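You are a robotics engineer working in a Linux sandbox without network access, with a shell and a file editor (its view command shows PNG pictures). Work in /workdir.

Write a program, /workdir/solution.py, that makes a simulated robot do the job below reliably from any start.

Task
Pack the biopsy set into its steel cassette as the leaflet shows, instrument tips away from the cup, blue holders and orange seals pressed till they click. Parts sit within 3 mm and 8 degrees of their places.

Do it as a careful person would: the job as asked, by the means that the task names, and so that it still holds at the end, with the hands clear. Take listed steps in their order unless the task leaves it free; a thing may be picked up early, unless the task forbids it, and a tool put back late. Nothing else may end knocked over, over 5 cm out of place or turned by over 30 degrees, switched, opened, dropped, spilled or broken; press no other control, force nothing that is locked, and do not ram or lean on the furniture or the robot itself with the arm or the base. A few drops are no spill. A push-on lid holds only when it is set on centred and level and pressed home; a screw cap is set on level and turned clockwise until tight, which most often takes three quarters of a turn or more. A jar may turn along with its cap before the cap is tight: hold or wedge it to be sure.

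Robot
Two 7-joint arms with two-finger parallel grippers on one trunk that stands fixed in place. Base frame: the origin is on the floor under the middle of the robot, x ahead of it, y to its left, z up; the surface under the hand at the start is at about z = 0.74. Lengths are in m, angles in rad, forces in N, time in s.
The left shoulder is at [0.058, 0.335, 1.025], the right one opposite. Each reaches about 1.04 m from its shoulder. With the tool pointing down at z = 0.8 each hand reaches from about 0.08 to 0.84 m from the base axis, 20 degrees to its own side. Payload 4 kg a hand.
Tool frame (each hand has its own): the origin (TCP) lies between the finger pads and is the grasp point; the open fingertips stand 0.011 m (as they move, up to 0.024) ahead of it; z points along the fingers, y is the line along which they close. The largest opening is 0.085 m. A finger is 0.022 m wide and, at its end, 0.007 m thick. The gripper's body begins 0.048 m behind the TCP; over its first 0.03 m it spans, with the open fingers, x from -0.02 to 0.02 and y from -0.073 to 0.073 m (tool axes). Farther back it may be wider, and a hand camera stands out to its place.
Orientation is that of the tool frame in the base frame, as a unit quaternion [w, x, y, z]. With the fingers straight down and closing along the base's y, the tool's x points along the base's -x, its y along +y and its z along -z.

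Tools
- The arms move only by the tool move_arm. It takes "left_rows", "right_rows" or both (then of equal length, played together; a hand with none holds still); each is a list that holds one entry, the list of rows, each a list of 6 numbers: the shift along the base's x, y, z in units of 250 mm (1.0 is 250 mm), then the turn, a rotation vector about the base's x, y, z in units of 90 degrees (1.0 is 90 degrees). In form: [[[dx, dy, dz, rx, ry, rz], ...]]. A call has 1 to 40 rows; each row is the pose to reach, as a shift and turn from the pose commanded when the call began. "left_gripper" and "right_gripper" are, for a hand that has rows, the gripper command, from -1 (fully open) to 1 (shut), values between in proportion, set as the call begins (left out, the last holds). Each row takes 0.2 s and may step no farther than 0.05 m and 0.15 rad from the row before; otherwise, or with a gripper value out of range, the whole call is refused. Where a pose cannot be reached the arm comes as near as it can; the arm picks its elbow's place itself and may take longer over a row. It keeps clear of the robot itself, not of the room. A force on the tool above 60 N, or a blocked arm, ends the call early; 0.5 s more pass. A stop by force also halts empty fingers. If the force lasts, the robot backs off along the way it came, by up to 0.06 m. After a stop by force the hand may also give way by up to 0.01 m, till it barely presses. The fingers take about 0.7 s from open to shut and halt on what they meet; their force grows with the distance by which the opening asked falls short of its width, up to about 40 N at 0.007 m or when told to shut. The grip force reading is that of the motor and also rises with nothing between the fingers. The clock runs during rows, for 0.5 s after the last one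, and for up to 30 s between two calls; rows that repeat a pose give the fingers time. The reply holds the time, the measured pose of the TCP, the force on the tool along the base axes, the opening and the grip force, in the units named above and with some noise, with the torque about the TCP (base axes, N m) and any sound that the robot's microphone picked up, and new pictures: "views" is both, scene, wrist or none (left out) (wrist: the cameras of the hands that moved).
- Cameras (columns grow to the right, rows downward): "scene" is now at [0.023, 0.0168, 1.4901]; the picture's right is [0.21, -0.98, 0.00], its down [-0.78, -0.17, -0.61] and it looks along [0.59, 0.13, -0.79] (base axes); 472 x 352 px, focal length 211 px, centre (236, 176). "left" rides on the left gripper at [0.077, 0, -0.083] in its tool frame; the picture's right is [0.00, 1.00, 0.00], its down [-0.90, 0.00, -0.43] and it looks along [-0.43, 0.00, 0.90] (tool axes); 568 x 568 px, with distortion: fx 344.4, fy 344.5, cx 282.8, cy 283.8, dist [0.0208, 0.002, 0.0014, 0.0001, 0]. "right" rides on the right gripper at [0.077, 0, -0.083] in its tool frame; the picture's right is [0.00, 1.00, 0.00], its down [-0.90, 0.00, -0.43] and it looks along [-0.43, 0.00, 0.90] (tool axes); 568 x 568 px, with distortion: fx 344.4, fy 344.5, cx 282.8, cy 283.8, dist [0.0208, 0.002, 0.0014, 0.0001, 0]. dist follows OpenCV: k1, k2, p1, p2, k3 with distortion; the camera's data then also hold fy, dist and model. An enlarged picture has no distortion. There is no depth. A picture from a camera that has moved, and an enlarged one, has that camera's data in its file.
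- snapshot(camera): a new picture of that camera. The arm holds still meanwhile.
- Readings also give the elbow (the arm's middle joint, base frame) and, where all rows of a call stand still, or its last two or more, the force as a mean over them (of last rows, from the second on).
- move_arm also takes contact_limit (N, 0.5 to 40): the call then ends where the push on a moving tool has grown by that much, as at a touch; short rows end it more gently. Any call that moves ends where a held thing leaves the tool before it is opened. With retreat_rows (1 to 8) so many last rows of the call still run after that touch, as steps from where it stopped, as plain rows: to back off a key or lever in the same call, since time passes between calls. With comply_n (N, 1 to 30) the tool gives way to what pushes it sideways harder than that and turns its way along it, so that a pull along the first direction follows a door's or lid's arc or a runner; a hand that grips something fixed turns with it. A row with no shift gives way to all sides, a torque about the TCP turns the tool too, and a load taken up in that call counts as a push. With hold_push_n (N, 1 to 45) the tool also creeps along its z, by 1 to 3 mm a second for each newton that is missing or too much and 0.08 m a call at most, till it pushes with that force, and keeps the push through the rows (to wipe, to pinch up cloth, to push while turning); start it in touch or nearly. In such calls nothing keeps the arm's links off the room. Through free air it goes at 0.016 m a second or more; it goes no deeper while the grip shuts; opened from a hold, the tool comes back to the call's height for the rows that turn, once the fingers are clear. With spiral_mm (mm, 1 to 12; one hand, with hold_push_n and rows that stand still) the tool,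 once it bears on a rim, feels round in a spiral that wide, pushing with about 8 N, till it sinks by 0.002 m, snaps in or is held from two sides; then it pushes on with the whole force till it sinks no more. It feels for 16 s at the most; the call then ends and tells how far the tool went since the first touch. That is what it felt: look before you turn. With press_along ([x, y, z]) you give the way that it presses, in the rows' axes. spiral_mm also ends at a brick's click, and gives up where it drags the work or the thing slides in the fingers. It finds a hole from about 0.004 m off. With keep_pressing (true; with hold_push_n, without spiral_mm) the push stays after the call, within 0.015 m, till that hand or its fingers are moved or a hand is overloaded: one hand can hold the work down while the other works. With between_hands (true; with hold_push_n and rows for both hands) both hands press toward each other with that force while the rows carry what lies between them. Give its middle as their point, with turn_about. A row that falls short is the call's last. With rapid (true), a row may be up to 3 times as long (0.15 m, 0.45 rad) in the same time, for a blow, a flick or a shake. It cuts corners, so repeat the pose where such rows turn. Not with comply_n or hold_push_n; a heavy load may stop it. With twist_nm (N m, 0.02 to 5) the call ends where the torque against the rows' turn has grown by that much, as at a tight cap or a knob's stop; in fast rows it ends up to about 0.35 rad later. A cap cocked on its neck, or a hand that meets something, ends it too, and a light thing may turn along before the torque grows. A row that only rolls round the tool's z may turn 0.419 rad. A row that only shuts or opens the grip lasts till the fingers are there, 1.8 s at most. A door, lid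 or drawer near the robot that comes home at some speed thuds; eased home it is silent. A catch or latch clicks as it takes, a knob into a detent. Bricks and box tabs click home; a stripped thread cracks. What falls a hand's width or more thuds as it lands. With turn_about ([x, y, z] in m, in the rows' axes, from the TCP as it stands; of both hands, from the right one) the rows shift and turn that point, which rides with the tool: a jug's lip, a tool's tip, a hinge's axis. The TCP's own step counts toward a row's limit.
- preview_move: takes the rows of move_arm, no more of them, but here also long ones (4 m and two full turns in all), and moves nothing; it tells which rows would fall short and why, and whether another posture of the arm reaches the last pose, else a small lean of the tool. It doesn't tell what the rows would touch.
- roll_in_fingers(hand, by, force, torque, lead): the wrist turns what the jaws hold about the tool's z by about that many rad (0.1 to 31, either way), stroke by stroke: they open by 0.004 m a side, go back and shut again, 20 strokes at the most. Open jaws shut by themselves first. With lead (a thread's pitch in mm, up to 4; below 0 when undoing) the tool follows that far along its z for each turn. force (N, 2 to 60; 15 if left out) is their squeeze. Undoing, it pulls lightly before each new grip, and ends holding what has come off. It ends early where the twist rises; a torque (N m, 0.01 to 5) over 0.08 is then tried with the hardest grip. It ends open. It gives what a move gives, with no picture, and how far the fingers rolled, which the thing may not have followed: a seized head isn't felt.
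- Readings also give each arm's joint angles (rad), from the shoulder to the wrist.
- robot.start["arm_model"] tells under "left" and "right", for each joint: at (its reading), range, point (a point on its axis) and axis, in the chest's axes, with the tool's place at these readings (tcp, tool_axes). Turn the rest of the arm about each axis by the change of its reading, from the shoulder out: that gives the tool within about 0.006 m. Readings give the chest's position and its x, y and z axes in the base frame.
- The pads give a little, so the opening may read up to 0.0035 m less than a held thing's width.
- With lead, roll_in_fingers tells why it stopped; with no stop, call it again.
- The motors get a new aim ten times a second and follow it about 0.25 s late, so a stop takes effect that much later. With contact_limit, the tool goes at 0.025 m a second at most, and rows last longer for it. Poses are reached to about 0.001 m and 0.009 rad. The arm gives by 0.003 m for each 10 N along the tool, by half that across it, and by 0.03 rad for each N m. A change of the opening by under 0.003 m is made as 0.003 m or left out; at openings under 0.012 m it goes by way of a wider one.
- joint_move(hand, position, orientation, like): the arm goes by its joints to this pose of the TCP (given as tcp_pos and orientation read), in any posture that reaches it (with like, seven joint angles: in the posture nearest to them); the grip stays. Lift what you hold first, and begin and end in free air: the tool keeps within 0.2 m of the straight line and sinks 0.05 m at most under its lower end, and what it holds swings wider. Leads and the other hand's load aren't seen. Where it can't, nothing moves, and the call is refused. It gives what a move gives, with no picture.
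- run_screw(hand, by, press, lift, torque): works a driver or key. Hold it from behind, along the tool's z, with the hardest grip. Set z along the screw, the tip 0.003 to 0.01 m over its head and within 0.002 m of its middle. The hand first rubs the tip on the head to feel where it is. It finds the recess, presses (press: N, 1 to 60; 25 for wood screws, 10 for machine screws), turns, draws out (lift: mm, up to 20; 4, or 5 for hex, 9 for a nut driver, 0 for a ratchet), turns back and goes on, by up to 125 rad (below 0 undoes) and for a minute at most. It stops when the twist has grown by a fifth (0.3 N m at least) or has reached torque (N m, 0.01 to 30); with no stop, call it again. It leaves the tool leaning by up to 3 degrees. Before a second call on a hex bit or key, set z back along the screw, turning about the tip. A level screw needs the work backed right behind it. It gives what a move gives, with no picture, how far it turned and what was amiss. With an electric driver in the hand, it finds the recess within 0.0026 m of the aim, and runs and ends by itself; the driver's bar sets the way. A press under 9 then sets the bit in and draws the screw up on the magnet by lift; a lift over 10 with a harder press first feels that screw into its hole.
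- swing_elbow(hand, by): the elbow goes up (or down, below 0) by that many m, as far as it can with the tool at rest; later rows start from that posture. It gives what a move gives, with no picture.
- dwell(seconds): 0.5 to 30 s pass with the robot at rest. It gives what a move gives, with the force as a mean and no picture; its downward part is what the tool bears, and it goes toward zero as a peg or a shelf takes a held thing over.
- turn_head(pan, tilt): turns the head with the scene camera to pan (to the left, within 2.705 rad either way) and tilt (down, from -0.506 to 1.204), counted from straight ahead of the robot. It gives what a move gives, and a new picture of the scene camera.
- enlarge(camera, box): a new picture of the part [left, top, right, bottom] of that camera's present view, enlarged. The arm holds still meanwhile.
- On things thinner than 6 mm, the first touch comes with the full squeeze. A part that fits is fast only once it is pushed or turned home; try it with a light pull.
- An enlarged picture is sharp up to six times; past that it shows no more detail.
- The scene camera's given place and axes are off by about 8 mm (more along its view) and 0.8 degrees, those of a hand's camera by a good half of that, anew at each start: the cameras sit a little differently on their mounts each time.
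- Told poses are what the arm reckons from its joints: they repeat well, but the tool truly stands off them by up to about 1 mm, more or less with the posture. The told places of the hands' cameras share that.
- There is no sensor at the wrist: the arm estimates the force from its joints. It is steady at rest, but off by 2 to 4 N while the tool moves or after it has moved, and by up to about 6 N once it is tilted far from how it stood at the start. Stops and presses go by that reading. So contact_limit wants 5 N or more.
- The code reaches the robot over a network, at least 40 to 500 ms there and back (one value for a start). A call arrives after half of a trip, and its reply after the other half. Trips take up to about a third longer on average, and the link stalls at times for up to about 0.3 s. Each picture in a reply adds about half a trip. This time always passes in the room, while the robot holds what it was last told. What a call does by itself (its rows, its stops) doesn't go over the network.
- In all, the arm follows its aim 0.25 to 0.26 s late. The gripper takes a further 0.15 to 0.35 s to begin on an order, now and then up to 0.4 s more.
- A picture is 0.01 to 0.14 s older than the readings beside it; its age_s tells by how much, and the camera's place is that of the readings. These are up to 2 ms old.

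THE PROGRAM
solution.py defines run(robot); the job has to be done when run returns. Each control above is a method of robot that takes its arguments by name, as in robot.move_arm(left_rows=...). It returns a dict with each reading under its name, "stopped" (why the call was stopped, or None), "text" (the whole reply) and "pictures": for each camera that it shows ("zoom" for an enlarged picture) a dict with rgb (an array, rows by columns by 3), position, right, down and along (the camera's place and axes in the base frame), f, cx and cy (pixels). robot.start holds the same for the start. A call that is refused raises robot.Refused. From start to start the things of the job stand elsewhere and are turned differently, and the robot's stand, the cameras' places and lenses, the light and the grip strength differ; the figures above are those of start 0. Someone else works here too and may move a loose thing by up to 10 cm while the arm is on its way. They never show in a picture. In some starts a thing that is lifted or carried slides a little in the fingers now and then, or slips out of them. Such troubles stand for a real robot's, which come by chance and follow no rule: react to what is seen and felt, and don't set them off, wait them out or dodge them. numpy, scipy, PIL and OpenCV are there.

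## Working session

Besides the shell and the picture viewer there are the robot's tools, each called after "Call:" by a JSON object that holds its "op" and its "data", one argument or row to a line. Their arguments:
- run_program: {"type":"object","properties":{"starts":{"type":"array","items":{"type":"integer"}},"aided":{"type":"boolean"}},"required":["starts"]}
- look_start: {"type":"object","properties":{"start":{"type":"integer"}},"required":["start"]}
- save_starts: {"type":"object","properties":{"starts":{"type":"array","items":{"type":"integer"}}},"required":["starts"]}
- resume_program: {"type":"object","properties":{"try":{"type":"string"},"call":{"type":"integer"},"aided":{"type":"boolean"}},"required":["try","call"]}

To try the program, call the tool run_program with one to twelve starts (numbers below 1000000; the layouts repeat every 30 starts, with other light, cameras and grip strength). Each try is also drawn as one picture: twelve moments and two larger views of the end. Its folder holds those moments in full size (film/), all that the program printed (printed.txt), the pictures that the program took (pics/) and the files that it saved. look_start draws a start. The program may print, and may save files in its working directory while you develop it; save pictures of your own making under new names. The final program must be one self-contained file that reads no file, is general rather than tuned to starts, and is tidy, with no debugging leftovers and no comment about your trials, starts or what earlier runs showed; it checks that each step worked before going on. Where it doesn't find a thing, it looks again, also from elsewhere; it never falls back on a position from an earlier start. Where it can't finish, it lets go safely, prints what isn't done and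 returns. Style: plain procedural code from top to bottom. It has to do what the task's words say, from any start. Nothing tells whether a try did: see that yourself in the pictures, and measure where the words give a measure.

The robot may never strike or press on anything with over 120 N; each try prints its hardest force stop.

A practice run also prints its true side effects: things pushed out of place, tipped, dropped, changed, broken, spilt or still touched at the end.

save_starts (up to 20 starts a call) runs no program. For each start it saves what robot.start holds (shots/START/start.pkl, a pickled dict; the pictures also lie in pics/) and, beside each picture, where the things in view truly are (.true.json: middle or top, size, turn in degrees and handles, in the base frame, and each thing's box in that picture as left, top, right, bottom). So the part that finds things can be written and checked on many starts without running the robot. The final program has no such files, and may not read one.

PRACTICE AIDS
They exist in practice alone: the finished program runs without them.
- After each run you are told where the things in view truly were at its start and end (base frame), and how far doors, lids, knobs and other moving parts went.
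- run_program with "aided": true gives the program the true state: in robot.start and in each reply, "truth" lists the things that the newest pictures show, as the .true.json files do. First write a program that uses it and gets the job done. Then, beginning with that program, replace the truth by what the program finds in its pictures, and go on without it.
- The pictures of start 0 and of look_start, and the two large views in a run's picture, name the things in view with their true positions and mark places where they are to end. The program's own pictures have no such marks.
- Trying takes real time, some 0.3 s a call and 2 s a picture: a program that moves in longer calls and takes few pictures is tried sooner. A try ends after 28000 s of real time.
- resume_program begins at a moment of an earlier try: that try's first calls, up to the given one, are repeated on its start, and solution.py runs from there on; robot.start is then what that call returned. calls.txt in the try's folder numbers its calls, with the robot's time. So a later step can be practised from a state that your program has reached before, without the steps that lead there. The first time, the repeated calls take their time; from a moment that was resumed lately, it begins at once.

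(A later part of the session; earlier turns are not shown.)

```bash
cd /workdir && cat src/f_find.py
```

```text
# ---------------------------------------------------------------- looking for parts

LEAFLET_SLANT = turn(Y, -63.2)


def look_round(hand, dx=0.0, dy=0.0):
    """Pictures of the table on a hand's side."""
    spots = [apply(state["board"], np.array([x + dx, (y + dy) * SIDE[hand], 0]))
             for x, y in ((0.19, 0.13), (0.19, 0.4), (-0.11, 0.4), (-0.11, 0.13))]
    return [photo_from(hand, spot + [-0.06, 0, 0.38], spot, 0.21) for spot in spots]


def find_leaflet(views):
    """Fits the leaflet, which the hands have to keep clear of, by its outline and its printed frames."""
    def best_of(guesses):
        fits = [refine(views, "leaflet", guess, (15, 15, 0.5, 0.1, 0.1, 4), (10, 6, 4, 2.5)) for guess in guesses]
        return max(fits, key=lambda fit: fit[1])[0]

    rough = best_of(state["board"] @ shift(x * MM, y * MM) @ turn(Z, yaw) @ LEAFLET_SLANT
                    for x in range(190, 290, 10) for y in (-45, 0, 45) for yaw in range(-12, 13, 3))
    state["leaflet"] = best_of(rough @ shift(y=y * MM) for y in range(-120, 121, 8))
    note("leaflet", brief(inverse(state["board"]) @ state["leaflet"] @ inverse(LEAFLET_SLANT)))  #D


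def settle(views, part):
    """Where a fitted part is nearly level on even ground, sets it down exactly and fits it there again."""
    name, pose = part["name"], part["pose"]
    for rest, _ in RESTS[KIND[name]]:
        up, wanted = pose[2, :3], rest[2, :3] * [1, np.sign(pose[2, 1] + 1e-9), 1]
        if KIND[name] not in ("block", "bar", "lid"):
            wanted = np.r_[unit(up[:2] + 1e-9) * length(wanted[:2]), wanted[2]]
        level = stood(name, placed_at(pose, 0) @ spin(np.cross(wanted, up)), middle_of(name, pose))
        tilt, above = angle_between(up, wanted), (middle_of(name, pose) - middle_of(name, level))[2]
        if tilt < 7 and -8 * MM < above < 6 * MM:
            level, quality = refine(views, name, level, (3, 3, 0.2, 0.1, 0.1, 2), screens=screens())
            unsettled = refine(views, name, pose, [0.1] * 6, (1,), screens=screens())[1]
            if (tilt < 2.5 and above < 1.5 * MM) or quality > 0.85 * unsettled:
                return {**part, "pose": level}
    sunk = [ground_at(corner) - corner[2] for corner in apply(pose, SHAPES[name]["corners"])]
    return {**part, "pose": shift(z=max([depth for depth in sunk if depth < 3.5 * MM] + [0])) @ pose}


def look_twice(hand, pose, spot, halves):
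    """Two pictures of a spot, from points that lie diagonally across the part that stands there in a pose."""
    ahead = unit((spot - shoulder(hand)) * [1, 1, 0])
    by_leaflet = apply(inverse(state["board"]), spot)[0] > 0.15
    eye = spot + (0.3 * Z - 0.05 * ahead if by_leaflet else 0.22 * Z - 0.02 * ahead)
    yaw = heading(max(pose[:3, :3].T, key=lambda axis: length(axis[:2])))
    across = min((turn(Z, yaw + angle)[:3, 0] for angle in (45, 135)), key=lambda way: abs(way @ ahead))
    return [photo_from(hand, eye + 0.075 * side * across, spot, half) for side, half in zip((-1, 1), halves)]


def leaned(part):
    """A part's pose, leaned in several ways about its middle."""
    middle = shift(*middle_of(part["name"], part["pose"]))
    yaw = heading(max(part["pose"][:3, :3].T[::-1], key=lambda axis: length(axis[:2])))
    return [middle @ turn(turn(Z, yaw + way)[:3, 0], angle) @ inverse(middle) @ part["pose"]
            for way in (0, 90, 180, 270) for angle in (16, 34)]


def best_apart(fits, count):
    """The best fits, without those that merely repeat a better one."""
    kept = []
    for fit in sorted(fits, key=lambda fit: -fit["quality"]):
        if all(length((fit["pose"] - k["pose"])[:3, 3]) > 6 * MM for k in kept):
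            kept.append(fit)
    return kept[:count]


def colour_mask(view, name):
    """The view with a part's colour bright and all else dark."""
    mask = np.float32(np.minimum(2 * likeness(view["rgb"], SHAPES[name]["colour"]), 1))
    return {**view, "rgb": np.dstack([200 * mask] * 3)}


def fit_astray(views, name, spot, leeway, fits):
    """More fits, for a part that may lie on top of other things or lean on them; its colour leads the way."""
    guides = views if name == "cup" else [colour_mask(view, name) for view in views]

    def fit(pose):
        rough = refine(guides, name, pose, (8, 8, 8, 15, 15, 10), (7, 4, 2.5), screens=screens())[0]
        part = fit_loose(views, name, rough)
        return {**part, "quality": 0.9 * part["quality"]}

    for view in views:
        guesses = [pose for pose in guess_poses(view, name, True)
                   if length(middle_of(name, pose) - spot) < leeway + 0.02]
        for pose in guesses[:6]:
            ray = view["camera"][:3, 3] - middle_of(name, pose)
            fits = fits + [fit(shift(*ray / ray[2] * rise * MM) @ pose) for rise in (0, 13, 28, 45)]
    for count in (5, 2):
        fits = fits + [fit(pose) for part in best_apart(fits, count) for pose in leaned(part)]
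    return fits


def shows_bore(view, pose):
    """Whether the end of a seal that is closed in this pose is dark in the middle."""
    end = rectify(view, view["rgb"][..., 0], pose @ shift(z=17 * MM), 6 * MM, MM)
    return end[4:9, 4:9].mean() < 0.8 * np.median([end[0, 6], end[12, 6], end[6, 0], end[6, 12]])


def examine(part):
    """Looks at a part's place from two sides. Returns the part with its exact pose, or None if it is not there."""
    name, spot, leeway = part["name"], middle_of(part["name"], part["pose"]), part.get("leeway", 0.025)
    solids = obstacles(fixtures() + packed_things())

    def best_of(fits):
        credible = [fit for fit in fits if possible(name, fit["pose"], solids) and not is_refuted(fit)]
        return max(credible, key=lambda fit: (fit["quality"] > POOR_FIT, fit["quality"] - 0.1 * in_cassette(fit)),
                   default={**part, "quality": 0})

    halves = np.maximum((0.13, 0.045 + leeway), 0.6 * SHAPES[name]["size"])
    views = look_twice(nearer_hand(spot), part["pose"], spot, halves)
    guesses = [part["pose"]] + [guess["pose"] for view in views for guess in detect(view, name, any_way_up=True)]
    guesses += [state["cassette"] @ place for wanted, place in steps_left() if wanted == name]
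    fits = [fit_loose(views, name, shift(z=rise) @ guess) for guess in guesses for rise in (0, 7 * MM)
            if length(middle_of(name, guess) - spot) < leeway]
    best = best_of(fits)
    plain = best["quality"]  #D
    if best["quality"] < GOOD_FIT:
        best = best_of(fit_astray(views, name, spot, leeway, fits))
    note("examine", name, "%.2f/0 %.2f/1" % (plain, best["quality"]), brief(best["pose"]), versus(name, best["pose"]))  #D
    if best["quality"] < POOR_FIT:
        refute(part)
        take_stock(views[0])
        return None
    forget(part)
    if name == "seal" and best["pose"][2, 2] > 0.7 and all(shows_bore(view, best["pose"]) for view in views):
        best["pose"] = best["pose"] @ shift(z=17 * MM) @ INVERTED
    best = settle(views, best)
    note("settled", brief(best["pose"]), versus(name, best["pose"]))  #D
    remember([{**best, "quality": 2, "examined": True}])
    take_stock(views[0], but=name)
    found = state["loose"][0]
    found["quality"] = best["quality"]
    return found if length(middle_of(name, best["pose"]) - spot) < 0.04 else examine(found)


def locate(name):
    """Finds a loose part: where it was last seen, else round that place, else all over the table."""
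    for offsets in ((0, 0), (0.05, -0.13), (-0.03, 0.13)):
        for attempt in range(4):
            part = max((part for part in state["loose"] if part["name"] == name), default=None,
                       key=lambda part: part["quality"] + in_cassette(part))
            found = part and examine(part)
            if found:
                return found
            if part and attempt == 0:
                spot = middle_of(name, part["pose"])
                take_stock(photo_from(nearer_hand(spot), spot + [-0.06, 0, 0.36], spot, 0.18), any_way_up=name)
        for hand in HANDS:
            for view in look_round(hand, *offsets):
                take_stock(view, any_way_up=name)
    doubted, state["refuted"] = state["refuted"], []
    state["loose"] = [part for part in state["loose"] if part["name"] != name]
    remember([part for part in doubted if part["name"] == name and part.get("examined")])
    raise Trouble("it is nowhere to be seen")
```

```bash
cd /workdir && cat src/b_shapes.py src/g_plan.py
```

```text
# ---------------------------------------------------------------- shapes: unions of convex solids

def solid(corners):
    """A convex solid: corners, face planes and points along the edges (place, direction, two normals)."""
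    corners = np.array(corners, float) * MM
    hull = ConvexHull(corners)
    spacing = np.clip(np.ptp(corners, axis=0).max() / 45, 1.2 * MM, 6 * MM)
    edges = []
    for facet, neighbours in enumerate(hull.neighbors):
        for k, neighbour in enumerate(neighbours):
            n1, n2 = hull.equations[[facet, neighbour], :3]
            if neighbour > facet and n1 @ n2 < 0.9999:
                a, b = corners[np.delete(hull.simplices[facet], k)]
                count = round(length(b - a) / spacing)
                edges += [(a + (b - a) * (i + 0.5) / count, unit(b - a), n1, n2) for i in range(count)]
    return {"corners": corners, "planes": np.unique(hull.equations.round(6), axis=0), "edges": np.array(edges)}


def box(x, y, z):
    return solid(list(itertools.product(x, y, z)))


def slab(x, y, half_x, half_y, z):
    return box((x - half_x, x + half_x), (y - half_y, y + half_y), z)


def drum(*rings, x=0, y=0):
    """A solid of revolution through rings of (radius, height)."""
    sides = 16 if rings[0][0] < 6 else 32
    angles = np.arange(sides) * 2 * np.pi / sides
    return solid([(x + r * np.cos(a), y + r * np.sin(a), z) for r, z in rings for a in angles])


def disc(radius, z, x=0, y=0):
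    """A circle on a surface: a seam or the rim of a hole."""
    return drum((radius, z - 0.04), (radius, z + 0.04), x=x, y=y)


def shape(*solids, colour=None):
    """Joins solids, the first of which bears the colour, and drops the edges along their joints."""
    kept = []
    for piece in solids:
        edges = piece["edges"]
        for neighbour in solids:
            for normal in (2, 3):
                probe = np.c_[edges[:, 0] + 0.2 * MM * edges[:, normal], np.ones(len(edges))]
                buried = (probe @ neighbour["planes"].T).max(axis=1) < 0.01 * MM
                edges = edges[~buried | (np.ptp(piece["corners"][:, 2]) < 0.1 * MM)]
        kept.append(edges)
    corners = np.vstack([piece["corners"] for piece in solids])
    return {"solids": solids, "edges": np.vstack(kept), "corners": corners, "colour": colour,
            "middle": solids[0]["corners"].mean(axis=0), "size": np.ptp(corners, axis=0).max()}


def tooth(left, right):
    profile = (left, 14), (right, 14), (right, 20), (right - 3, 23), (left + 3, 23), (left, 20)
    return solid([(x, y, z) for x, z in profile for y in (-6, 6)])


def bush(colour):
    return shape(drum((6.5, 16), (6.5, 29)), drum((5, 0), (5, 16)), disc(1.6, 29), colour=colour)


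def instrument(colour, *tip):
    return shape(drum((5, -32.3), (7.05, -30.2), (7.05, 30.2), (5, 32.3)), drum((3, -54), (3, 54)), *tip, colour=colour)


BLUE = (50, 100, 148)
SHAPES = {
    "block": shape(slab(0, 0, 36, 12, (0, 15)), *[disc(5.4, 15, x) for x in (-25, 0, 25)], colour=BLUE),
    "bar": shape(slab(0, 0, 62, 6, (0, 14)),
                 *[tooth(max(x - 11.3, -62), min(x + 11.3, 62)) for x in range(-60, 61, 30)], colour=BLUE),
    "red probe": instrument((150, 35, 35), drum((1.2, 54), (1.2, 64.5)), drum((2.4, 64.5), (2.4, 69))),
    "yellow obturator": instrument((190, 150, 30), drum((3, 54), (3, 61), (1.2, 69))),
    "green tamper": instrument((35, 115, 55), drum((2, 54), (2, 65)), drum((4.9, 65), (4.9, 69))),
    "purple gauge": instrument((105, 70, 140), drum((4.5, 55), (4.5, 59.2)), drum((1, 59.2), (1, 69))),
    "white bush": bush((210, 206, 200)),
    "black bush": bush((36, 36, 36)),
    "pink bush": bush((158, 104, 120)),
    "vial": shape(drum((7.7, 21.5), (7.7, 32)), drum((7, 0), (6.7, 21.5)), colour=(95, 67, 48)),
    "cup": shape(drum((17.8, 0), (17.4, 28)), disc(15.15, 28), disc(17.8, 3.7), colour=(130, 130, 130)),
    "seal": shape(drum((9, 0), (9, 15.5), (7.5, 17)), disc(3.7, 0), colour=(160, 85, 36)),
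    "lid": shape(slab(0, 0, 29.4, 6.2, (3, 21)), slab(0, 0, 118.3, 73, (0, 3)), slab(0, 0, 114, 69, (2.96, 3.04)),
                 *[disc(r, 3, x) for r in (4.2, 8.65) for x in (-130, 130)], colour=(50, 103, 105)),
    "floor": shape(slab(0, 0, 73, 118, (-4, 0)), slab(0, 78, 65.5, 9.2, (0, 4)), slab(0, -6, 65.5, 9.2, (0, 4)),
                   slab(-24, -86, 39.5, 15.4, (0, 4)), drum((21.3, 0), (21.3, 5.3), x=42, y=-74),
                   drum((10, 0), (10, 9.3), x=-20, y=-50)),
    "walls": shape(*[piece for s in (-1, 1) for piece in (
        slab(71.5 * s, 0, 1.5, 118, (0, 35.5)), slab(0, 116.5 * s, 70, 1.5, (0, 35.5)),
        slab(0, 130 * s, 14, 12, (27, 33)), drum((3.3, 33), (3.3, 46), (2.1, 49.3), y=130 * s))]),
    "board": shape(slab(0, 0, 170, 290, (0, 8)), slab(25, -225, 11, 51, (8, 18)), slab(-47, -226, 13, 13, (8, 18)),
                   slab(-116.5, 221, 6, 65, (8, 31)), slab(-32, 221, 6, 65, (8, 31)),
                   *[piece for s in (-1, 1) for piece in (
                       slab(-83, 68 * s, 48, 4, (8, 16)), slab(80, 122 * s, 25, 3, (8, 16)),
                       slab(3, 88 * s, 3, 14, (8, 16)), slab(157, 88 * s, 3, 14, (8, 16)))]),
    "leaflet": shape(box((0, 297), (-210, 210), (-1, 0)), box((13, 83), (-155.5, -45.5), (-0.04, 0.04)),
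                     *[slab(54, 101 * s, 46, 100, (-0.04, 0.04)) for s in (-1, 1)]),
    "table": shape(slab(0, 0, 900, 1200, (-50, 0)), slab(680, 0, 300, 1200, (0, 150))),
    "finger": shape(box((-11, 11), (0, 7.5), (-38, 0)),
                    solid([(x, y, z) for x in (-11, 11) for y, z in ((7, -2), (13.5, -7), (14.5, -40), (7, -40))]),
                    solid([(x * w, y, z) for x in (-1, 1) for w, y, z in (
                        (14, 7, -38), (14, 16, -38), (14, 33, -46), (20, 48, -100), (20, 7, -100))])),
    "palm": shape(slab(0, 0, 20, 42, (-92, -48)), drum((43, -380), (43, -92)), slab(-43, 0, 13, 22, (-125, -78)),
                  slab(81, 0, 19, 24, (-118, -79)), slab(60, 0, 22, 48, (-182, -120))),
}
INSTRUMENTS = ("purple gauge", "green tamper", "yellow obturator", "red probe")
BUSHES = ("white bush", "black bush", "pink bush")
KIND = {"block": "block", "bar": "bar", **dict.fromkeys(INSTRUMENTS, "instrument"), **dict.fromkeys(BUSHES, "bush"),
        "vial": "vial", "cup": "cup", "lid": "lid", "seal": "seal"}

# The ways a kind of part can rest, the right way up first, and the turn after which each looks the same.
UPRIGHT, LYING, ON_SIDE, INVERTED = np.eye(4), turn(Y, 90), turn(X, 90), turn(X, 180)
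RESTS = {"block": [(UPRIGHT, 180), (ON_SIDE, 360), (INVERTED, 180)],
         "bar": [(UPRIGHT, 180), (ON_SIDE, 360), (INVERTED, 180)],
         "instrument": [(LYING, 360)],
         "bush": [(UPRIGHT, 1), (turn(Y, 86), 360), (INVERTED, 1)],
         "vial": [(UPRIGHT, 1), (turn(Y, 87), 360), (INVERTED, 1)],
         "cup": [(UPRIGHT, 1), (LYING, 360), (INVERTED, 1)],
         "seal": [(UPRIGHT, 1), (LYING, 360), (INVERTED, 1)],
         "lid": [(UPRIGHT, 180)]}


def seat(x, y, z, orientation=UPRIGHT):
    return shift(x * MM, y * MM, z * MM) @ orientation


# The leaflet's steps: each part and its place in the cassette.
TIP_LEFT = turn(Z, 90) @ LYING
STEPS = [("block", seat(-24, -86, 0)), ("bar", seat(0, 78, 0)), ("bar", seat(0, -6, 0)),
         *[(name, seat(x, 36, 17, TIP_LEFT)) for name, x in zip(INSTRUMENTS, (45, 15, -15, -45))],
         *[(name, seat(x, -86, 4)) for name, x in zip(BUSHES, (-49, -24, 1))],
         ("vial", seat(-20, -50, 0)), ("cup", seat(42, -74, 0)), ("lid", seat(0, 0, 35.5, turn(Z, 90))),
         ("seal", seat(0, 130, 38.5)), ("seal", seat(0, -130, 38.5))]
CLICKING = ("block", "bar", "seal")
PUSH_FITS = CLICKING + BUSHES

# Heights over the seated place (mm): where a part meets its seat, where the hand aims while it feels
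# for the seat, and under which the part has found it.
ENTRY = {"block": (4, -4, 2.6), "bar": (4, -4, 2.6), "instrument": (9, -1, 4.5), "bush": (11, -1, 9.6),
         "vial": (9.3, -1, 4.6), "cup": (5.3, -2.7, 2.6), "lid": (14, -1, 7), "seal": (11, 3, 6.2)}


# ---------------------------------------------------------------- choosing grips

FLAT_LEANS = (0, 8, 16, 24, 32, 40)
ROUND_LEANS = (0, 8, 16, 24, 32, 38, 52, 70, 90, 110, 128, 142)


def grip(frame, width, lean, x, z, cost=0.0, gives=False):
    """The tool in a part's frame: fingertips at (x, z) of a frame, closing along its y and leaning about it."""
    pose = frame @ shift(x * MM, 0, z * MM) @ turn(Y, -lean) @ DOWN @ shift(z=-fingertip(width * MM))
    return {"pose": pose, "width": width * MM, "cost": cost, "gives": gives}


def corner_drop(lean):
    """How far the corner of a leaning fingertip lies under its middle (mm)."""
    return 11 * abs(np.sin(np.radians(lean)))


def both_ways(leans):
    return sorted({sign * lean for lean in leans for sign in (-1, 1)})


def awkward(lean):
    """A slight lean that lifts the camera shows best where a held part is."""
    return min(((lean - 14) / 30) ** 2, 1.5)


def flat_grips(frame, width, bottom, rim, places=(0,)):
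    return [grip(frame, width, lean, x, max(bottom, rim + 2 + corner_drop(lean)), awkward(lean) + x / 18)
            for x in places for lean in both_ways(FLAT_LEANS)]


def turning_grips(frame, width, radius, bottom, top, rim):
    """Grips from all round a section; the steep ones clear the seat's rim, the others the ground when it lies."""
    grips = []
    for lean in both_ways(ROUND_LEANS):
        x = -np.sign(lean) * max(corner_drop(90 - lean) + 1.5 - radius, -4)
        if abs(lean) <= 32:
            x, z = 0, max(bottom, rim + 2 + corner_drop(lean))
        elif abs(lean) <= 52:
            z = max(bottom, 2 + corner_drop(lean))
        else:
            z = min((bottom + top) / 2, top - 2 - corner_drop(lean) if abs(lean) >= 128 else top)
        grips.append(grip(frame, width, lean, x, z, awkward(lean)))
    return grips


def round_grips(radius, bottom, top, rim):
    """The same for a round part; hard by something, it can also be taken off centre or by its two ends."""
    off_centre = [grip(UPRIGHT, 2 * radius, 0, x, top - 7, 2.5) for x in (-7, 7)]
    ends = [grip(seat(0, 0, top / 2, ON_SIDE), top, 0, x, -3.5, 1.5) for x in (-6, 0, 6)]
    return turning_grips(UPRIGHT, 2 * radius, radius, bottom, top, rim) + off_centre + ends


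ACROSS = turn(Z, 90)
GRIPS = {
    "block": flat_grips(UPRIGHT, 24, 8, 6, (0, 25)) + turning_grips(ACROSS, 72, 12, 6, 15, 6),
    "bar": flat_grips(UPRIGHT, 12, 11, 7.5, (0, 30, 55)) + [
        grip(seat(x, 0, 11.5, turn(X, side)) @ turn(Z, way), width, lean, 0, corner_drop(lean) - 4.8, abs(lean) / 60,
             gives=x > 0 and lean * (way - 90) >= 0)
        for x in (45, 0) for side, width in ((-90, 23), (90, 23), (180, 12))
        for way in (0, 180) for lean in both_ways(FLAT_LEANS)],
    "instrument": [grip(LYING @ turn(Z, way), 14, lean, x, corner_drop(lean) / 2 - 3.5, awkward(lean) + abs(x) / 12)
                   for x in (0, -20, 20) for way in (0, 180) for lean in both_ways(FLAT_LEANS)],
    "bush": round_grips(6.5, 17, 29, 11),
    "vial": round_grips(8, 21, 32, 10),
    "cup": round_grips(18, 12, 28, 7),
    "seal": round_grips(9, 5.5, 17, 1.5),
    "lid": flat_grips(UPRIGHT, 14, 8, 4.5) + flat_grips(ACROSS, 60, 8, 4.5),
}
OPEN_TO_TAKE, OPEN_TO_LEAVE, DETOUR = 8 * MM, 4 * MM, 3.0
MEETINGS = [shift(0.5, 0, 0.88) @ turn(Z, yaw) @ turn(X, roll)
            for yaw in range(0, 360, 30) for roll in both_ways((30, 45, 60, 135))]


def symmetries(name):
    return np.array([turn(Z, angle) for angle in range(0, 360, 180 if KIND[name] in ("block", "bar", "lid") else 15)])


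def free_places(name, solids):
    """Poses on free, even ground in which a part can be set down to be gripped anew."""
    halo = np.array([turn(Z, angle)[:3, 0] * 0.018 for angle in range(0, 360, 45)])
    offsets = sorted(itertools.product(np.arange(-2, 3) * 0.02, repeat=2), key=length)
    places = []
    for x, y in ((-0.12, -0.21), (0.08, -0.21), (0.08, 0.21), (-0.05, -0.36), (0.05, 0.36)):
        for rest, period in RESTS[KIND[name]][:2]:
            for yaw, (dx, dy) in itertools.product(range(0, period, 45), offsets):
                if places and places[-1][0] == (x, y, period, yaw):
                    continue
                pose = stood(name, turn(Z, yaw) @ rest, apply(state["board"], np.array([x + dx, y + dy, 0])))
                points = (apply(pose, SHAPES[name]["edges"][::9, 0])[:, None] + halo).reshape(-1, 3)
                ground = [ground_at(points[i]) for i in (*points.argmin(axis=0), *points.argmax(axis=0))]
                points[:, 2] = ground[0] + 2 * MM
                if np.ptp(ground) == 0 and gaps(points, solids).min() > MM:
                    places.append(((x, y, period, yaw), pose))
    return [pose for _, pose in places]


def crowding(tool, width, solids):
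    """A cost for how near the gripper comes to things; inf where it would run into one."""
    gap = gaps(apply(tool, gripper_points(width)), solids) / MM
    return np.inf if gap.min() < -1.2 else np.sum(2 * np.maximum(1 - gap / 4, 0) ** 2 + 10 * np.maximum(0.2 - gap, 0))


def hands_clash(giver, giver_width, taker, taker_width):
    giving = apply(giver, gripper_points(giver_width + OPEN_TO_TAKE))
    taking = apply(taker, gripper_points(taker_width + OPEN_TO_TAKE))
    return cKDTree(giving).query(taking, distance_upper_bound=0.012)[0].min() < np.inf


def plan(name, goal, part=None, holder=None):
    """The cheapest way to bring a resting or held part to its goal; with no goal, to any free place.

    It may lead over free places and, for a bar, from hand to hand. Returns its stops in order, each as
    (what to do, hand, number of the grip, pose of the part), or none if there is no way.
    """
    grips, turns, solids = list(GRIPS[KIND[name]]), symmetries(name), obstacles(surroundings(but=part))
    nodes = [("seat", goal)] if goal is not None else []
    if holder:
        held = state["held"][holder]
        grips[held["grip"]] = {**grips[held["grip"]], "pose": inverse(held["pose"])}
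    else:
        nodes.append(("start", part["pose"]))
        for tilt in (-12, 12) if KIND[name] in ("block", "bar") else ():
            tilted = placed_at(part["pose"], 0) @ turn(X, tilt) @ shift(*-SHAPES[name]["middle"])
            nodes.append(("askew", shift(*middle_of(name, part["pose"]) + 4.5 * MM * Z) @ tilted))
    nodes += [("place", pose) for pose in free_places(name, solids)]
    nodes += [("meeting", pose) for pose in MEETINGS * (name == "bar")]
    roles, poses = np.array([role for role, _ in nodes]), np.array([pose for _, pose in nodes])
    gives, meeting = np.array([g["gives"] for g in grips]), roles == "meeting"

    # The tables run over node, hand, grip and symmetry.
    tools = poses[:, None, None] @ turns[None, None] @ np.array([g["pose"] for g in grips])[None, :, None]
    cost = np.stack([postures(hand, tools.reshape(-1, 4, 4))[1].reshape(tools.shape[:3]) for hand in HANDS], axis=1)
    cost += np.array([g["cost"] for g in grips])[:, None] + DETOUR * (roles == "askew")[:, None, None, None]
    for hand, number in state["doubts"]:
        cost[:, HANDS.index(hand), number] += 1
    lowest = (tools[..., 2, :3] @ SHAPES["palm"]["corners"].T).min(axis=-1) + tools[..., 2, 3]
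    cost += np.where((lowest < state["board"][2, 3] + 10 * MM) | (tools[..., 2, 2] > -0.3), np.inf, 0)[:, None]
    for h, hand in enumerate(HANDS):
        cost[meeting, h] += np.where(-tools[meeting][..., 1, 2] * SIDE[hand] > 0.3, 0, np.inf)
    cost[np.ix_(meeting, [0, 1], gives, [1])] = np.inf
    cannot_put = np.where(np.isin(roles, ("start", "askew"))[:, None] | np.outer(meeting, ~gives), np.inf, 0)[:, None]
    cannot_take = np.where((roles == "seat")[:, None] | np.outer(meeting, gives), np.inf, 0)[:, None]
    ends, checked = roles == ("place" if goal is None else "seat"), set()

    while True:
        put, take = cost.min(axis=3) + cannot_put, cost.min(axis=3) + cannot_take
        carry = np.full(put.shape[1:], np.inf)
        for _ in range(5):
            leave = (take + carry).min(axis=2)
            onward = DETOUR + np.where(meeting[:, None], leave[:, ::-1], leave.min(axis=1, keepdims=True))
            onward[ends] = 0
            carry = (put + onward[:, :, None]).min(axis=0)
        route = []
        if holder:
            h, g = HANDS.index(holder), held["grip"]
            total = carry[h, g]
        else:
            totals = np.where(np.isin(roles, ("start", "askew"))[:, None, None], take + carry, np.inf)
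            n, h, g = np.unravel_index(totals.argmin(), totals.shape)
            total, route = totals.min(), [("take", n, h, g)]
        if total == np.inf:
            return []
        while True:
            n = (put[:, h, g] + onward[:, h]).argmin()
            route.append((roles[n], n, h, g))
            if ends[n]:
                break
            options = take[n] + carry + np.where(meeting[n] & (np.arange(2) == h), np.inf, 0)[:, None]
            h, g = np.unravel_index(options.argmin(), options.shape)
            route.append(("take", n, h, g))
        stops, settled = [], True
        for i, (action, n, h, g) in enumerate(route):
            s = cost[n, h, g].argmin()
            stops.append((action, HANDS[h], g, poses[n] @ turns[s]))
            if (n, g, s) not in checked:
                checked.add((n, g, s))
                spare = OPEN_TO_LEAVE / 2 if action == "seat" else OPEN_TO_TAKE
                cost[n, :, g, s] += crowding(tools[n, g, s], grips[g]["width"] + spare, solids)
                settled = False
            if action == "take" and meeting[n]:
                giving = grips[route[i - 1][3]]
                if hands_clash(poses[n] @ giving["pose"], giving["width"], tools[n, g, s], grips[g]["width"]):
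                    cost[meeting, :, g, s], settled = np.inf, False
        if settled:
            note("plan", name, "%.2f" % total, len(checked), *["| %s %s g%d %.1f %s" % (a, hand, g, cost[r[1], r[2], g].min(), np.round(np.r_[(pose @ grips[g]["pose"])[:3, 3] / MM, np.degrees(rotvec(pose @ grips[g]["pose"] @ DOWN))]).astype(int).tolist()) for (a, hand, g, pose), r in zip(stops, route)])  #D
            return stops
```

```bash
cd /workdir && cat src/h_hand.py src/i_pack.py src/z_run.py
```

```text
# ---------------------------------------------------------------- handling parts

def line_up(hand, target):
    """Goes to a pose and trims the aim until the readings agree with it."""
    aim = target
    for _ in range(4):
        if not move(hand, aim, rest=2):
            raise Trouble("stopped while lining up")
        miss, tilt = (target - tool_pose(hand))[:3, 3], rotvec(target @ inverse(tool_pose(hand)))
        if length(miss[:2]) < 0.35 * MM and abs(miss[2]) < 1.2 * MM and length(tilt) < 0.006:
            return
        aim = placed_at(spin(0.6 * tilt) @ aim, aim[:3, 3] + 0.6 * miss)


def way_in(tool):
    """The steepest way down that keeps to the plane between the fingers."""
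    return unit(tool[2, 1] * tool[:3, 1] - Z)


def advance(hand, point, way=-Z):
    """Feels its way along a direction to the level of a point. Returns how far short of it the tool stays."""
    def short():
        return (point - tool_pose(hand)[:3, 3]) @ way

    move(hand, shift(*way * short()) @ state["aim"][hand], step=3 * MM, rest=1, contact_limit=6)
    return short()


def back_off(hand, distance, way=-Z):
    """Takes the load off the arm where it stands, so that the fingers drag nothing aside, and withdraws."""
    here = tool_pose(hand)
    move(hand, here, here, shift(*-way * distance) @ here, step=0.012)
    if distance > 0.02:
        state["aim"][hand] = tool_pose(hand)


def last_look(hand, name, pose, slack, axes=np.eye(4)):
    """Fits a part once more, as the hand that is about to take it sees it."""
    view = photo(hand, middle_of(name, pose), max(0.6 * SHAPES[name]["size"], 0.035))
    seen, quality = refine([view], name, pose, slack, axes=axes, screens=screens())
    match = colour_match(view, name, seen)
    note("last look", name, "%.2f %.2f" % (quality, match), brief(placed_at(seen @ inverse(pose), middle_of(name, seen) - middle_of(name, pose))), versus(name, seen))  #D
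    if quality < 0.25 or match < 0.1:
        raise Trouble("it is no longer there")
    return seen


def close_on(hand, name, pose, number, way):
    """Brings the open fingers round a part, shuts them and notes how it lies in them."""
    chosen = GRIPS[KIND[name]][number]
    tool = pose @ chosen["pose"]
    line_up(hand, shift(*-way * 0.022) @ tool)
    short = advance(hand, tool[:3, 3], way)
    if short < 2.5 * MM:
        if short > 0.8 * MM:
            back_off(hand, 0.5 * MM, way)
        before = tool_pose(hand)
        move(hand, width=0)
        if -5 * MM < opening(hand) - chosen["width"] < 1.5 * MM:
            off = inverse(before) @ tool
            in_hand = shift(off[0, 3], 0, off[2, 3]) @ spin(Y * rotvec(off)[1]) @ inverse(chosen["pose"])
            state["held"][hand] = {"name": name, "pose": in_hand, "grip": number, "width": chosen["width"]}
            return
        move(hand, width=chosen["width"] + OPEN_TO_TAKE)
    back_off(hand, 0.045, way)
    raise Trouble("the fingers missed it")


def pick(hand, part, pose, number):
    """Picks a resting part up; pose is the part's as the grip was planned for it."""
    name, chosen = part["name"], GRIPS[KIND[part["name"]]][number]
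    park(other(hand))
    state["doubts"].append((hand, number))
    way = way_in(pose @ chosen["pose"])
    travel(hand, shift(*-way * 0.045) @ pose @ chosen["pose"], width=chosen["width"] + OPEN_TO_TAKE)
    seen = last_look(hand, name, part["pose"], (1.5, 1.5, 0.3, 0.3, 0.3, 1.5))
    close_on(hand, name, seen @ inverse(part["pose"]) @ pose, number, way)
    state["doubts"].pop()
    forget(part)
    move(hand, shift(z=0.03) @ state["aim"][hand], step=0.01)


def sight_held(hand):
    """Measures how a part lies in the fingers now."""
    held = state["held"][hand]
    name = held["name"]
    view = photo(hand, middle_of(name, held_pose(hand)), max(0.6 * SHAPES[name]["size"], 0.028))
    pose, quality = refine([view], name, view["tool"] @ held["pose"], (1, 0.5, 2, 0.7, 3, 0.7), axes=view["tool"])
    note("in hand", name, "%.2f" % quality, brief(inverse(view["tool"]) @ pose @ inverse(held["pose"])), versus(name, pose))  #D
    if quality > 0.25:
        held["pose"] = inverse(view["tool"]) @ pose


def let_go(hand, way):
    held = state["held"].pop(hand, {"width": opening(hand)})
    move(hand, width=held["width"] + OPEN_TO_LEAVE)
    if state["reply"][hand + "_grasp_force"] > 10:
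        move(hand, width=opening(hand) + OPEN_TO_LEAVE)
    back_off(hand, 0.045, way)


def hand_over(giver, pose, number, taken_as):
    """Holds a part out in a pose and takes it with the other hand."""
    taker, name = other(giver), state["held"][giver]["name"]
    chosen = GRIPS[KIND[name]][number]
    park(taker)
    travel(giver, pose @ inverse(state["held"][giver]["pose"]))
    sight_held(giver)
    tool = held_pose(giver) @ inverse(pose) @ taken_as @ chosen["pose"]
    way = tool[:3, 2]
    travel(taker, shift(*-way * 0.05) @ tool, width=chosen["width"] + OPEN_TO_TAKE)
    seen = last_look(taker, name, tool @ inverse(chosen["pose"]), (1.2, 1.2, 1.2, 0.7, 0.7, 0.7))
    close_on(taker, name, seen, number, way)
    let_go(giver, tool_pose(giver)[:3, 2])
    park(giver)


def set_down(hand, pose):
    """Sets the held part on a free place."""
    name = state["held"][hand]["name"]
    travel(hand, shift(z=0.03) @ pose @ inverse(state["held"][hand]["pose"]))
    sight_held(hand)
    tool = pose @ inverse(state["held"][hand]["pose"])
    line_up(hand, shift(z=0.022) @ tool)
    advance(hand, tool[:3, 3] - 2 * MM * Z)
    back_off(hand, 0.3 * MM)
    state["loose"].append({"name": name, "pose": held_pose(hand), "quality": 0.9})
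    let_go(hand, way_in(tool))


# ---------------------------------------------------------------- packing

# How far aside (mm), how high (mm) and how tilted (degrees) a part is seen in its seat.
SEATED, PASSABLE, STARTED = (2.2, 2.2, 5), (2.7, 2.5, 7), (5, 11, 14)


def press(hand, point, unloaded, most):
    """Pushes down toward a point, harder step by step, until a click, its level or a force (N) is reached.

    The loaded arm gives way outward, so the aim goes inward as it goes deeper.
    """
    aim, heard = state["aim"][hand], state["clicks"]
    inward, lag = unit((shoulder(hand) - point) * [1, 1, 0]), min((tool_pose(hand) - aim)[2, 3], 3 * MM)
    for _ in range(10):
        load, miss = force(hand) - unloaded, point - tool_pose(hand)[:3, 3]
        if state["clicks"] > heard or load[2] > most or miss[2] > 0:
            break
        aim = shift(*(0.4 * miss + 0.1 * MM * load)[:2], -4 * MM) @ aim
        deeper = (tool_pose(hand) - aim)[2, 3] - lag - 1.5 * MM
        if not move(hand, shift(*0.32 * deeper * inward) @ aim, step=2.2 * MM, rest=1):
            break


def press_on_top(hand, part, goal, hardest):
    """Presses a part with the edge of the shut fingertips, which also draws its top toward its place.

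    Tells by the click or by the height whether it is home.
    """
    name = part["name"]
    top = np.array([12.5 * MM * (name == "block"), 0, SHAPES[name]["corners"][:, 2].max()])
    wanted, seen = apply(goal, top), apply(part["pose"], top)
    tools = {lean: placed_at(outward(hand, wanted, lean), wanted) @ shift(11 * MM, 0, -fingertip(0))
             for lean in (10, 18, 26, 34)}
    tool = tools[min(tools, key=lambda lean: strain(hand, tools[lean]) + lean / 20)]
    travel(hand, shift(*(seen - wanted)[:2], 0.025) @ tool, width=0)
    line_up(hand, shift(*(seen - wanted)[:2], 0.014) @ tool)
    unloaded, heard = force(hand), state["clicks"]

    def is_home(allowance):
        return state["clicks"] > heard if name in CLICKING else -2.5 * MM < (tool_pose(hand) - tool)[2, 3] < allowance

    advance(hand, tool[:3, 3] - 4 * MM * Z)
    if state["clicks"] == heard:
        press(hand, tool[:3, 3] - 3 * MM * Z, unloaded, 22)
    load, lag = (force(hand) - unloaded)[2], (state["aim"][hand] - tool_pose(hand))[:3, 3]
    note("on top %.1f" % ((tool_pose(hand) - tool)[2, 3] / MM), "load %.0f" % load)  #D
    if load > 18 and not is_home(0.7 * MM):
        move(hand, shift(*lag * (hardest / load - 1)) @ state["aim"][hand], step=4 * MM, rest=3)
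    home = is_home(2 * MM)
    note("PRESSED ON TOP", name, "%.1f" % ((tool_pose(hand) - tool)[2, 3] / MM), home)  #D
    back_off(hand, 0.04)
    return home


def feel_for_seat(hand, tool, depth, lowest, allowance):
    """Lowers the held part onto its seat, each time a little farther aside, till it sinks in. Returns that spot."""
    line_up(hand, shift(z=depth + 3 * MM) @ tool)
    above, heard = state["aim"][hand], state["clicks"]
    for hop in range(22):
        aside = shift(*turn(Z, 137.5 * hop)[:3, 1] * 0.42 * MM * np.sqrt(max(hop - 1, 0)))
        lift = [aside @ above] * 3 * (hop > 0)
        move(hand, *lift, shift(z=lowest - depth - 3 * MM) @ aside @ above, step=3 * MM, rest=1)
        miss, tilt = (aside @ tool - tool_pose(hand))[:3, 3], rotvec(tool @ inverse(tool_pose(hand)))
        note("    hop", hop, np.round((tool_pose(hand) - tool)[:3, 3] / MM, 1).tolist(), np.round(np.degrees(-tilt), 1).tolist())  #D
        if state["clicks"] > heard or -miss[2] < allowance:
            note("HOPS", hop)  #D
            return (aside @ tool)[:2, 3]
        above = placed_at(spin(0.5 * tilt * Z) @ above, above[:3, 3] + 0.6 * miss * [1, 1, 0])
    back_off(hand, depth + 0.02)
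    raise Trouble("it does not go in")


def insert(hand, seat_in_cassette):
    """Puts the held part into its seat, presses it in if it is a push fit, and lets go."""
    held = state["held"][hand]
    name, heard = held["name"], state["clicks"]
    depth, lowest, allowance = np.multiply(ENTRY[KIND[name]], MM)
    travel(hand, shift(z=depth + 0.012) @ state["cassette"] @ seat_in_cassette @ inverse(held["pose"]))
    sight_held(hand)
    sight_cassette(photo(hand, (state["cassette"] @ seat_in_cassette)[:3, 3], 0.1))
    tool, unloaded = state["cassette"] @ seat_in_cassette @ inverse(held["pose"]), force(hand)
    spot = feel_for_seat(hand, tool, depth, lowest, allowance)
    if name in PUSH_FITS and state["clicks"] == heard:
        press(hand, np.r_[tool_pose(hand)[:2, 3], tool[2, 3] - 4 * MM * (name in CLICKING)], unloaded, 26)
    note("INSERTED", name, "%.1f" % ((tool_pose(hand) - tool)[2, 3] / MM), "clicks", state["clicks"] - heard)  #D
    if name in BUSHES:
        line_up(hand, placed_at(tool, [*spot, tool_pose(hand)[2, 3]]))
    else:
        back_off(hand, 0.5 * MM)
    let_go(hand, way_in(tool))


def in_place(part, goal, limits):
    """Whether a part is seen well enough and near enough to its goal; the cup's empty ring looks much like it."""
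    off = (middle_of(part["name"], part["pose"]) - middle_of(part["name"], goal)) / MM
    errors = length(off[:2]), off[2], angle_between(part["pose"][:3, 2], goal[:3, 2])
    return part["quality"] > FAIR_FIT + 0.07 * (part["name"] == "cup") and np.less(errors, limits).all()


def view_cassette(hand, spot, half):
    """Two pictures of a spot in the cassette, with their cameras placed by the holes in its floor."""
    views, seen_as = look_twice(hand, state["cassette"], spot, (half, half)), []
    for view in views:
        sight_cassette(view)
        seen_as.append(state["cassette"])
    views[0]["camera"] = seen_as[1] @ inverse(seen_as[0]) @ views[0]["camera"]
    return views


def fit_seated(views, name, goal):
    """Fits a part in its seat, where it may stand proud and, as a push fit, askew."""
    covers = screens() + [thing for thing in packed_things() if thing[0] != name]
    leans = [UPRIGHT] + [turn(axis, 7) for axis in (X, Y, -X, -Y) if name in PUSH_FITS]
    fits = [refine(views, name, shift(z=rise * MM) @ goal @ lean, [3] * 6, screens=covers)
            for rise in (0, 4, 8) for lean in leans]
    pose, quality = max(fits, key=lambda fit: fit[1] - 0.02 * (fit[0] - goal)[2, 3] / MM)
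    quality *= min(1, 0.65 + max(colour_match(view, name, pose) for view in views))
    note("CHECK", name, "%.2f" % quality, brief(placed_at(pose @ inverse(goal), middle_of(name, pose) - middle_of(name, goal))), versus(name, pose))  #D
    return {"name": name, "pose": pose, "quality": quality}


def make_sure(hand, name, seat_in_cassette):
    """Looks at a part that went in without a click; a push fit is pressed from above till it is home and straight."""
    home = name not in PUSH_FITS
    for hardest in (48, 52, 55, None):
        spot = middle_of(name, state["cassette"] @ seat_in_cassette)
        views = view_cassette(hand, spot, max(0.07, 0.6 * SHAPES[name]["size"]))
        goal = state["cassette"] @ seat_in_cassette
        part = fit_seated(views, name, goal)
        if home and in_place(part, goal, SEATED):
            return
        if not hardest and name in BUSHES and in_place(part, goal, PASSABLE):
            return
        if not (hardest and name in PUSH_FITS and in_place(part, goal, STARTED)):
            break
        home = press_on_top(hand, part, goal, hardest)
        if home and name in CLICKING:
            return
    state["loose"].append({**part, "quality": 1})
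    raise Trouble("it is not in its place")


def follow(stops, name, part, seat_in_cassette):
    """Carries a plan out as far as the first place where the part is let go; tells whether that is its seat."""
    for i, (action, hand, number, pose) in enumerate(stops):
        if action == "take" and i == 0:
            pick(hand, part, pose, number)
        elif action == "meeting":
            hand_over(hand, pose, *stops[i + 1][2:])
        elif action == "place":
            set_down(hand, pose)
            return False
        elif action == "seat":
            heard = state["clicks"]
            insert(hand, inverse(state["cassette"]) @ pose)
            if name not in CLICKING or state["clicks"] <= heard:
                make_sure(hand, name, seat_in_cassette)
            return True


def make_room(part):
    """Takes a loose part that lies hard by this one to a free place; tells whether there was one."""
    outline_points = cKDTree(apply(part["pose"], SHAPES[part["name"]]["edges"][:, 0]))
    nearness = [(outline_points.query(apply(loose["pose"], SHAPES[loose["name"]]["edges"][:, 0]))[0].min(), i)
                for i, loose in enumerate(state["loose"]) if loose is not part]
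    neighbour = nearness and min(nearness)[0] < 0.025 and examine(state["loose"][min(nearness)[1]])
    stops = neighbour and plan(neighbour["name"], None, neighbour)
    if stops:
        follow(stops, neighbour["name"], neighbour, None)
    return bool(stops)


def pack(name, seat_in_cassette):
    """Does one step of the leaflet. After a mishap it sets the part down, finds it again and starts afresh.

    A bush that sticks in its hole is only pressed again: a pull would lift the cassette.
    """
    state["doubts"], mishap, regrip = [], "it was only moved about", False
    for _ in range(12):
        holder, part = next(iter(state["held"]), None), None
        carried = state["held"][holder]["name"] if holder else name
        regrip = holder and (carried != name or not regrip)
        try:
            part = None if holder else locate(name)
            goal = state["cassette"] @ seat_in_cassette
            if part and name not in CLICKING and in_place(part, goal, STARTED if name in BUSHES else SEATED):
                forget(part)
                if name in BUSHES:
                    make_sure(nearer_hand(goal[:3, 3]), name, seat_in_cassette)
                return
            stops = plan(carried, None if regrip else goal, part, holder)
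            if not stops and not (part and make_room(part)):
                raise Trouble("no grip reaches it")
            if follow(stops, name, part, seat_in_cassette):
                return
        except (Trouble, state["robot"].Refused) as trouble:
            mishap = trouble
            print("Mishap with the %s: %s" % (name, trouble))
            if any(part is loose for loose in state["loose"]) and part["quality"] < GOOD_FIT:
                refute(part)
            note("TROUBLE", name, trouble)  #D
            state["troubles"] = state.get("troubles", 0) + 1  #D
            if state["troubles"] > 9: break  #D
    raise Trouble("%s: %s" % (name, mishap))


def review_packed():
    """Before the lid goes on: a part that lay loosely in its seat and is no longer there is to be packed anew."""
    centre = state["cassette"][:3, 3]
    views = view_cassette(nearer_hand(centre), centre, 0.13)
    for name, goal in packed_things():
        if name not in PUSH_FITS:
            part = fit_seated(views, name, goal)
            if not in_place(part, goal, PASSABLE):
                state["packed"] = [thing for thing in state["packed"] if thing[0] != name]
                state["loose"].append({**part, "quality": 1})


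# ---------------------------------------------------------------- the job

def get_ready():
    """Calibrates both hand cameras on the cassette and takes stock of the table."""
    state["aim"] = {hand: tool_pose(hand) for hand in HANDS}
    state["mount"] = {hand: inverse(tool_pose(hand)) @ told_camera(state["lens"][hand]) for hand in HANDS}
    state["skew"] = {hand: np.eye(4) for hand in HANDS}
    state["balance"] = {hand: np.ones(3, np.float32) for hand in HANDS}
    state["cassette"] = find_cassette("left")
    views = []
    for hand in HANDS:
        state["board"] = state["cassette"] @ shift(-0.08, 0, -FLOOR_HEIGHT)
        state["leaflet"] = state["board"] @ shift(0.185) @ LEAFLET_SLANT @ np.diag([1, 1.3, 1, 1])
        park(other(hand))
        calibrate(hand)
        state["board"] = state["cassette"] @ shift(-0.08, 0, -FLOOR_HEIGHT)
        views += look_round(hand)
    state["board"] = refine(views, "board", state["board"], (2, 2, 0.3, 0.01, 0.01, 1), screens=screens())[0]
    note("board", brief(state["board"]))  #D
    find_leaflet(views[::4])
    remember([part for view in views for name in KIND for part in detect(view, name)])
    note("stock", "; ".join("%s %.2f %s" % (p["name"], p["quality"], np.round(middle_of(p["name"], p["pose"]) / MM).astype(int).tolist()) for p in state["loose"]))  #D


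def stand_down(hand):
    """Sets down what a hand still holds and takes the hand out of the way."""
    if hand in state["held"]:
        try:
            stops = plan(state["held"][hand]["name"], None, holder=hand)
            if len(stops) != 1:
                raise Trouble("no free place in reach")
            set_down(hand, stops[0][3])
        except Trouble:
            advance(hand, tool_pose(hand)[:3, 3] * [1, 1, 0] + TABLE_HEIGHT * Z)
            let_go(hand, -Z)
    park(hand)


def run(robot):
    state.update(robot=robot, reply=robot.start, lens=robot.start["pictures"], clicks=0,
                 held={}, loose=[], packed=[], refuted=[], doubts=[])
    try:
        get_ready()
        reviewed = False
        while steps_left():
            if steps_left()[0][0] == "lid" and not reviewed:
                note("STEP review")  #D
                review_packed()
                reviewed = True
            name, seat_in_cassette = steps_left()[0]
            note("STEP", name)  #D
            pack(name, seat_in_cassette)
            state["packed"].append((name, seat_in_cassette))
    except Exception as trouble:
        print("Stopped,", trouble)
    for hand in HANDS:
        try:
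            stand_down(hand)
        except (Trouble, robot.Refused) as trouble:
            print("The", hand, "hand is not parked:", trouble)
    if steps_left():
        print("Not done:", ", ".join(name for name, _ in steps_left()))
    else:
        print("The set is packed and sealed.")
```

```bash
cd /workdir && grep -n -i "lid" runs/027_start122/log.txt | grep -v "stock" | tail -30; cat ex1.py; cat vv.py; cat src/t_drop.py
```

```text
784:1103.9   129 STEP lid
789:1111.3   132 examine lid 0.74/0 0.74/1 [501.3, 50.6, 756.4] [0.1, -0.5, 90.1] TRUE est-true [-0.8, 0.6, 0.9] yaw -90.0 tilt 0 (est 0.5)
792:1111.3   132 plan lid 0.10 2 | take right g18 0.1 [496, 51, 784, 0, -16, 0] | seat right g18 0.0 [658, 51, 816, 0, -16, 0]
796:1124.7   132 last look lid 0.76 0.62 [1.0, -0.4, -0.4] [0.1, 0.1, -0.0] TRUE est-true [0.3, 0.4, 0.4] yaw -90.0 tilt 0 (est 0.1)
805:1136.5   132 LOST lid
806:1136.5   132 TROUBLE lid it slipped out of the fingers
812:1151.3   142 examine lid 0.12/0 0.15/1 [626.9, 36.0, 802.2] [29.2, -25.7, 81.2] TRUE est-true [6.0, -22.1, 12.8] yaw -90.0 tilt 0 (est 35.6)
894:1300.2   158 TROUBLE lid it is nowhere to be seen
973:1439.8   171 TROUBLE lid it is nowhere to be seen
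1052:1581.0   184 TROUBLE lid it is nowhere to be seen
1131:1721.6   197 TROUBLE lid it is nowhere to be seen
1210:1863.0   211 TROUBLE lid it is nowhere to be seen
1211:1863.0   211 FAILED lid: it is nowhere to be seen
from dev import *
# replays examine() on saved views: ex1.py run n name
R,n,name=sys.argv[1],int(sys.argv[2]),sys.argv[3]
views=[lv(R,k) for k in (n,n+1)]; state.update(views[1]['state']); state['refuted']=[]
import dev; dev.look_twice=lambda *a: views
part=max((p for p in state['loose'] if p['name']==name),key=lambda p:p['quality'])
p=examine(part)
if p:
    goal=state['cassette']@[s for s in steps_left() if s[0]==name][0][1]
    print('in place',in_place(p,goal,SEATED))
    try: plan(name,goal,p)
    except Trouble as e: print(e)
from dev import *
# vv.py cols size run:n ...
cols=int(sys.argv[1]);sz=int(sys.argv[2]);ims=[]
for k in sys.argv[3:]:
    run,n=k.split(':'); run=glob.glob('runs/'+run.replace('_','_start'))[0][5:]
    a=np.clip(lv(run,int(n))['rgb']*1.15,0,255).astype(np.uint8)[:,:,::-1]
    a=cv2.resize(a,(sz,sz),interpolation=cv2.INTER_AREA); cv2.putText(a,k,(3,14),0,0.5,(0,255,255),2); ims.append(a)
while len(ims)%cols: ims.append(np.zeros((sz,sz,3),np.uint8))
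cv2.imwrite('m.png',np.vstack([np.hstack(ims[i:i+cols]) for i in range(0,len(ims),cols)]))
# ---------------------------------------------------------------- dev harness: drops parts on purpose

def get_ready():
    """Calibrates both hand cameras on the cassette and takes stock of the table."""
    state["aim"] = {hand: tool_pose(hand) for hand in HANDS}
    state["mount"] = {hand: inverse(tool_pose(hand)) @ told_camera(state["lens"][hand]) for hand in HANDS}
    state["skew"] = {hand: np.eye(4) for hand in HANDS}
    state["balance"] = {hand: np.ones(3, np.float32) for hand in HANDS}
    state["cassette"] = find_cassette("left")
    views = []
    for hand in HANDS:
        state["board"] = state["cassette"] @ shift(-0.08, 0, -FLOOR_HEIGHT)
        state["leaflet"] = state["board"] @ shift(0.185) @ LEAFLET_SLANT @ np.diag([1, 1.3, 1, 1])
        park(other(hand))
        calibrate(hand)
        state["board"] = state["cassette"] @ shift(-0.08, 0, -FLOOR_HEIGHT)
        views += look_round(hand)
    state["board"] = refine(views, "board", state["board"], (2, 2, 0.3, 0.01, 0.01, 1), screens=screens())[0]
    note("board", brief(state["board"]))  #D
    find_leaflet(views[::4])
    remember([part for view in views for name in KIND for part in detect(view, name)])
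    note("stock", "; ".join("%s %.2f %s" % (p["name"], p["quality"], np.round(middle_of(p["name"], p["pose"]) / MM).astype(int).tolist()) for p in state["loose"]))  #D


def stand_down(hand):
    """Sets down what a hand still holds and takes the hand out of the way."""
    if hand in state["held"]:
        try:
            stops = plan(state["held"][hand]["name"], None, holder=hand)
            if len(stops) != 1:
                raise Trouble("no free place in reach")
            set_down(hand, stops[0][3])
        except Trouble:
            advance(hand, tool_pose(hand)[:3, 3] * [1, 1, 0] + TABLE_HEIGHT * Z)
            let_go(hand, -Z)
    park(hand)


real_travel = travel
def travel(hand, target, width=None):
    todo = state.get("inject")
    if todo is not None and hand in state["held"] and len(state["held"]) == 1:
        state["inject"] = None
        if todo == "slide":
            d = shift(z=-state["rng"].uniform(3, 10) * MM)
            state["held"][hand]["pose"] = d @ state["held"][hand]["pose"]
            note("INJECT slide", brief(d))
            return real_travel(hand, target, width)
        way = safe_way(hand, target, 0)
        k = min(todo, len(way) - 1)
        move(hand, *way[:k + 1])
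        note("INJECT drop", k, len(way), brief(held_pose(hand)))
        held = state["held"].pop(hand)
        move(hand, *(way[k + 1:k + 4] or way[-1:]), width=held["width"] + 0.012)
        state["held"][hand] = held
        move(hand, width=0)
    return real_travel(hand, target, width)


def run(robot):
    state.update(robot=robot, reply=robot.start, lens=robot.start["pictures"], clicks=0,
                 held={}, loose=[], packed=[], refuted=[], doubts=[])
    rng = state["rng"] = np.random.default_rng(int(robot.start["pictures"]["left"]["rgb"].sum()))
    get_ready()
    reviews, failed = 0, []
    while steps_left():
        if steps_left()[0][0] == "lid" and reviews < 1:
            note("STEP review"); review_packed(); reviews += 1
        name, seat_in_cassette = steps_left()[0]
        note("STEP", name)
        u = rng.uniform() + (len(state["packed"]) < 2)
        state["inject"], state["troubles"] = (int(rng.integers(0, 8)) if u < P_DROP else "slide" if u < P_DROP + P_SLIDE else None), 4
        try:
            pack(name, seat_in_cassette)
        except Trouble as trouble:
            note("FAILED", trouble); failed.append(name)
            for hand in HANDS:
                stand_down(hand)
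            if name in ("block", "bar", "lid") or len(failed) > 2: break
        state["packed"].append((name, seat_in_cassette))
    for hand in HANDS:
        stand_down(hand)
    print("failed:", failed)
P_DROP, P_SLIDE = 0.45, 0.0
```

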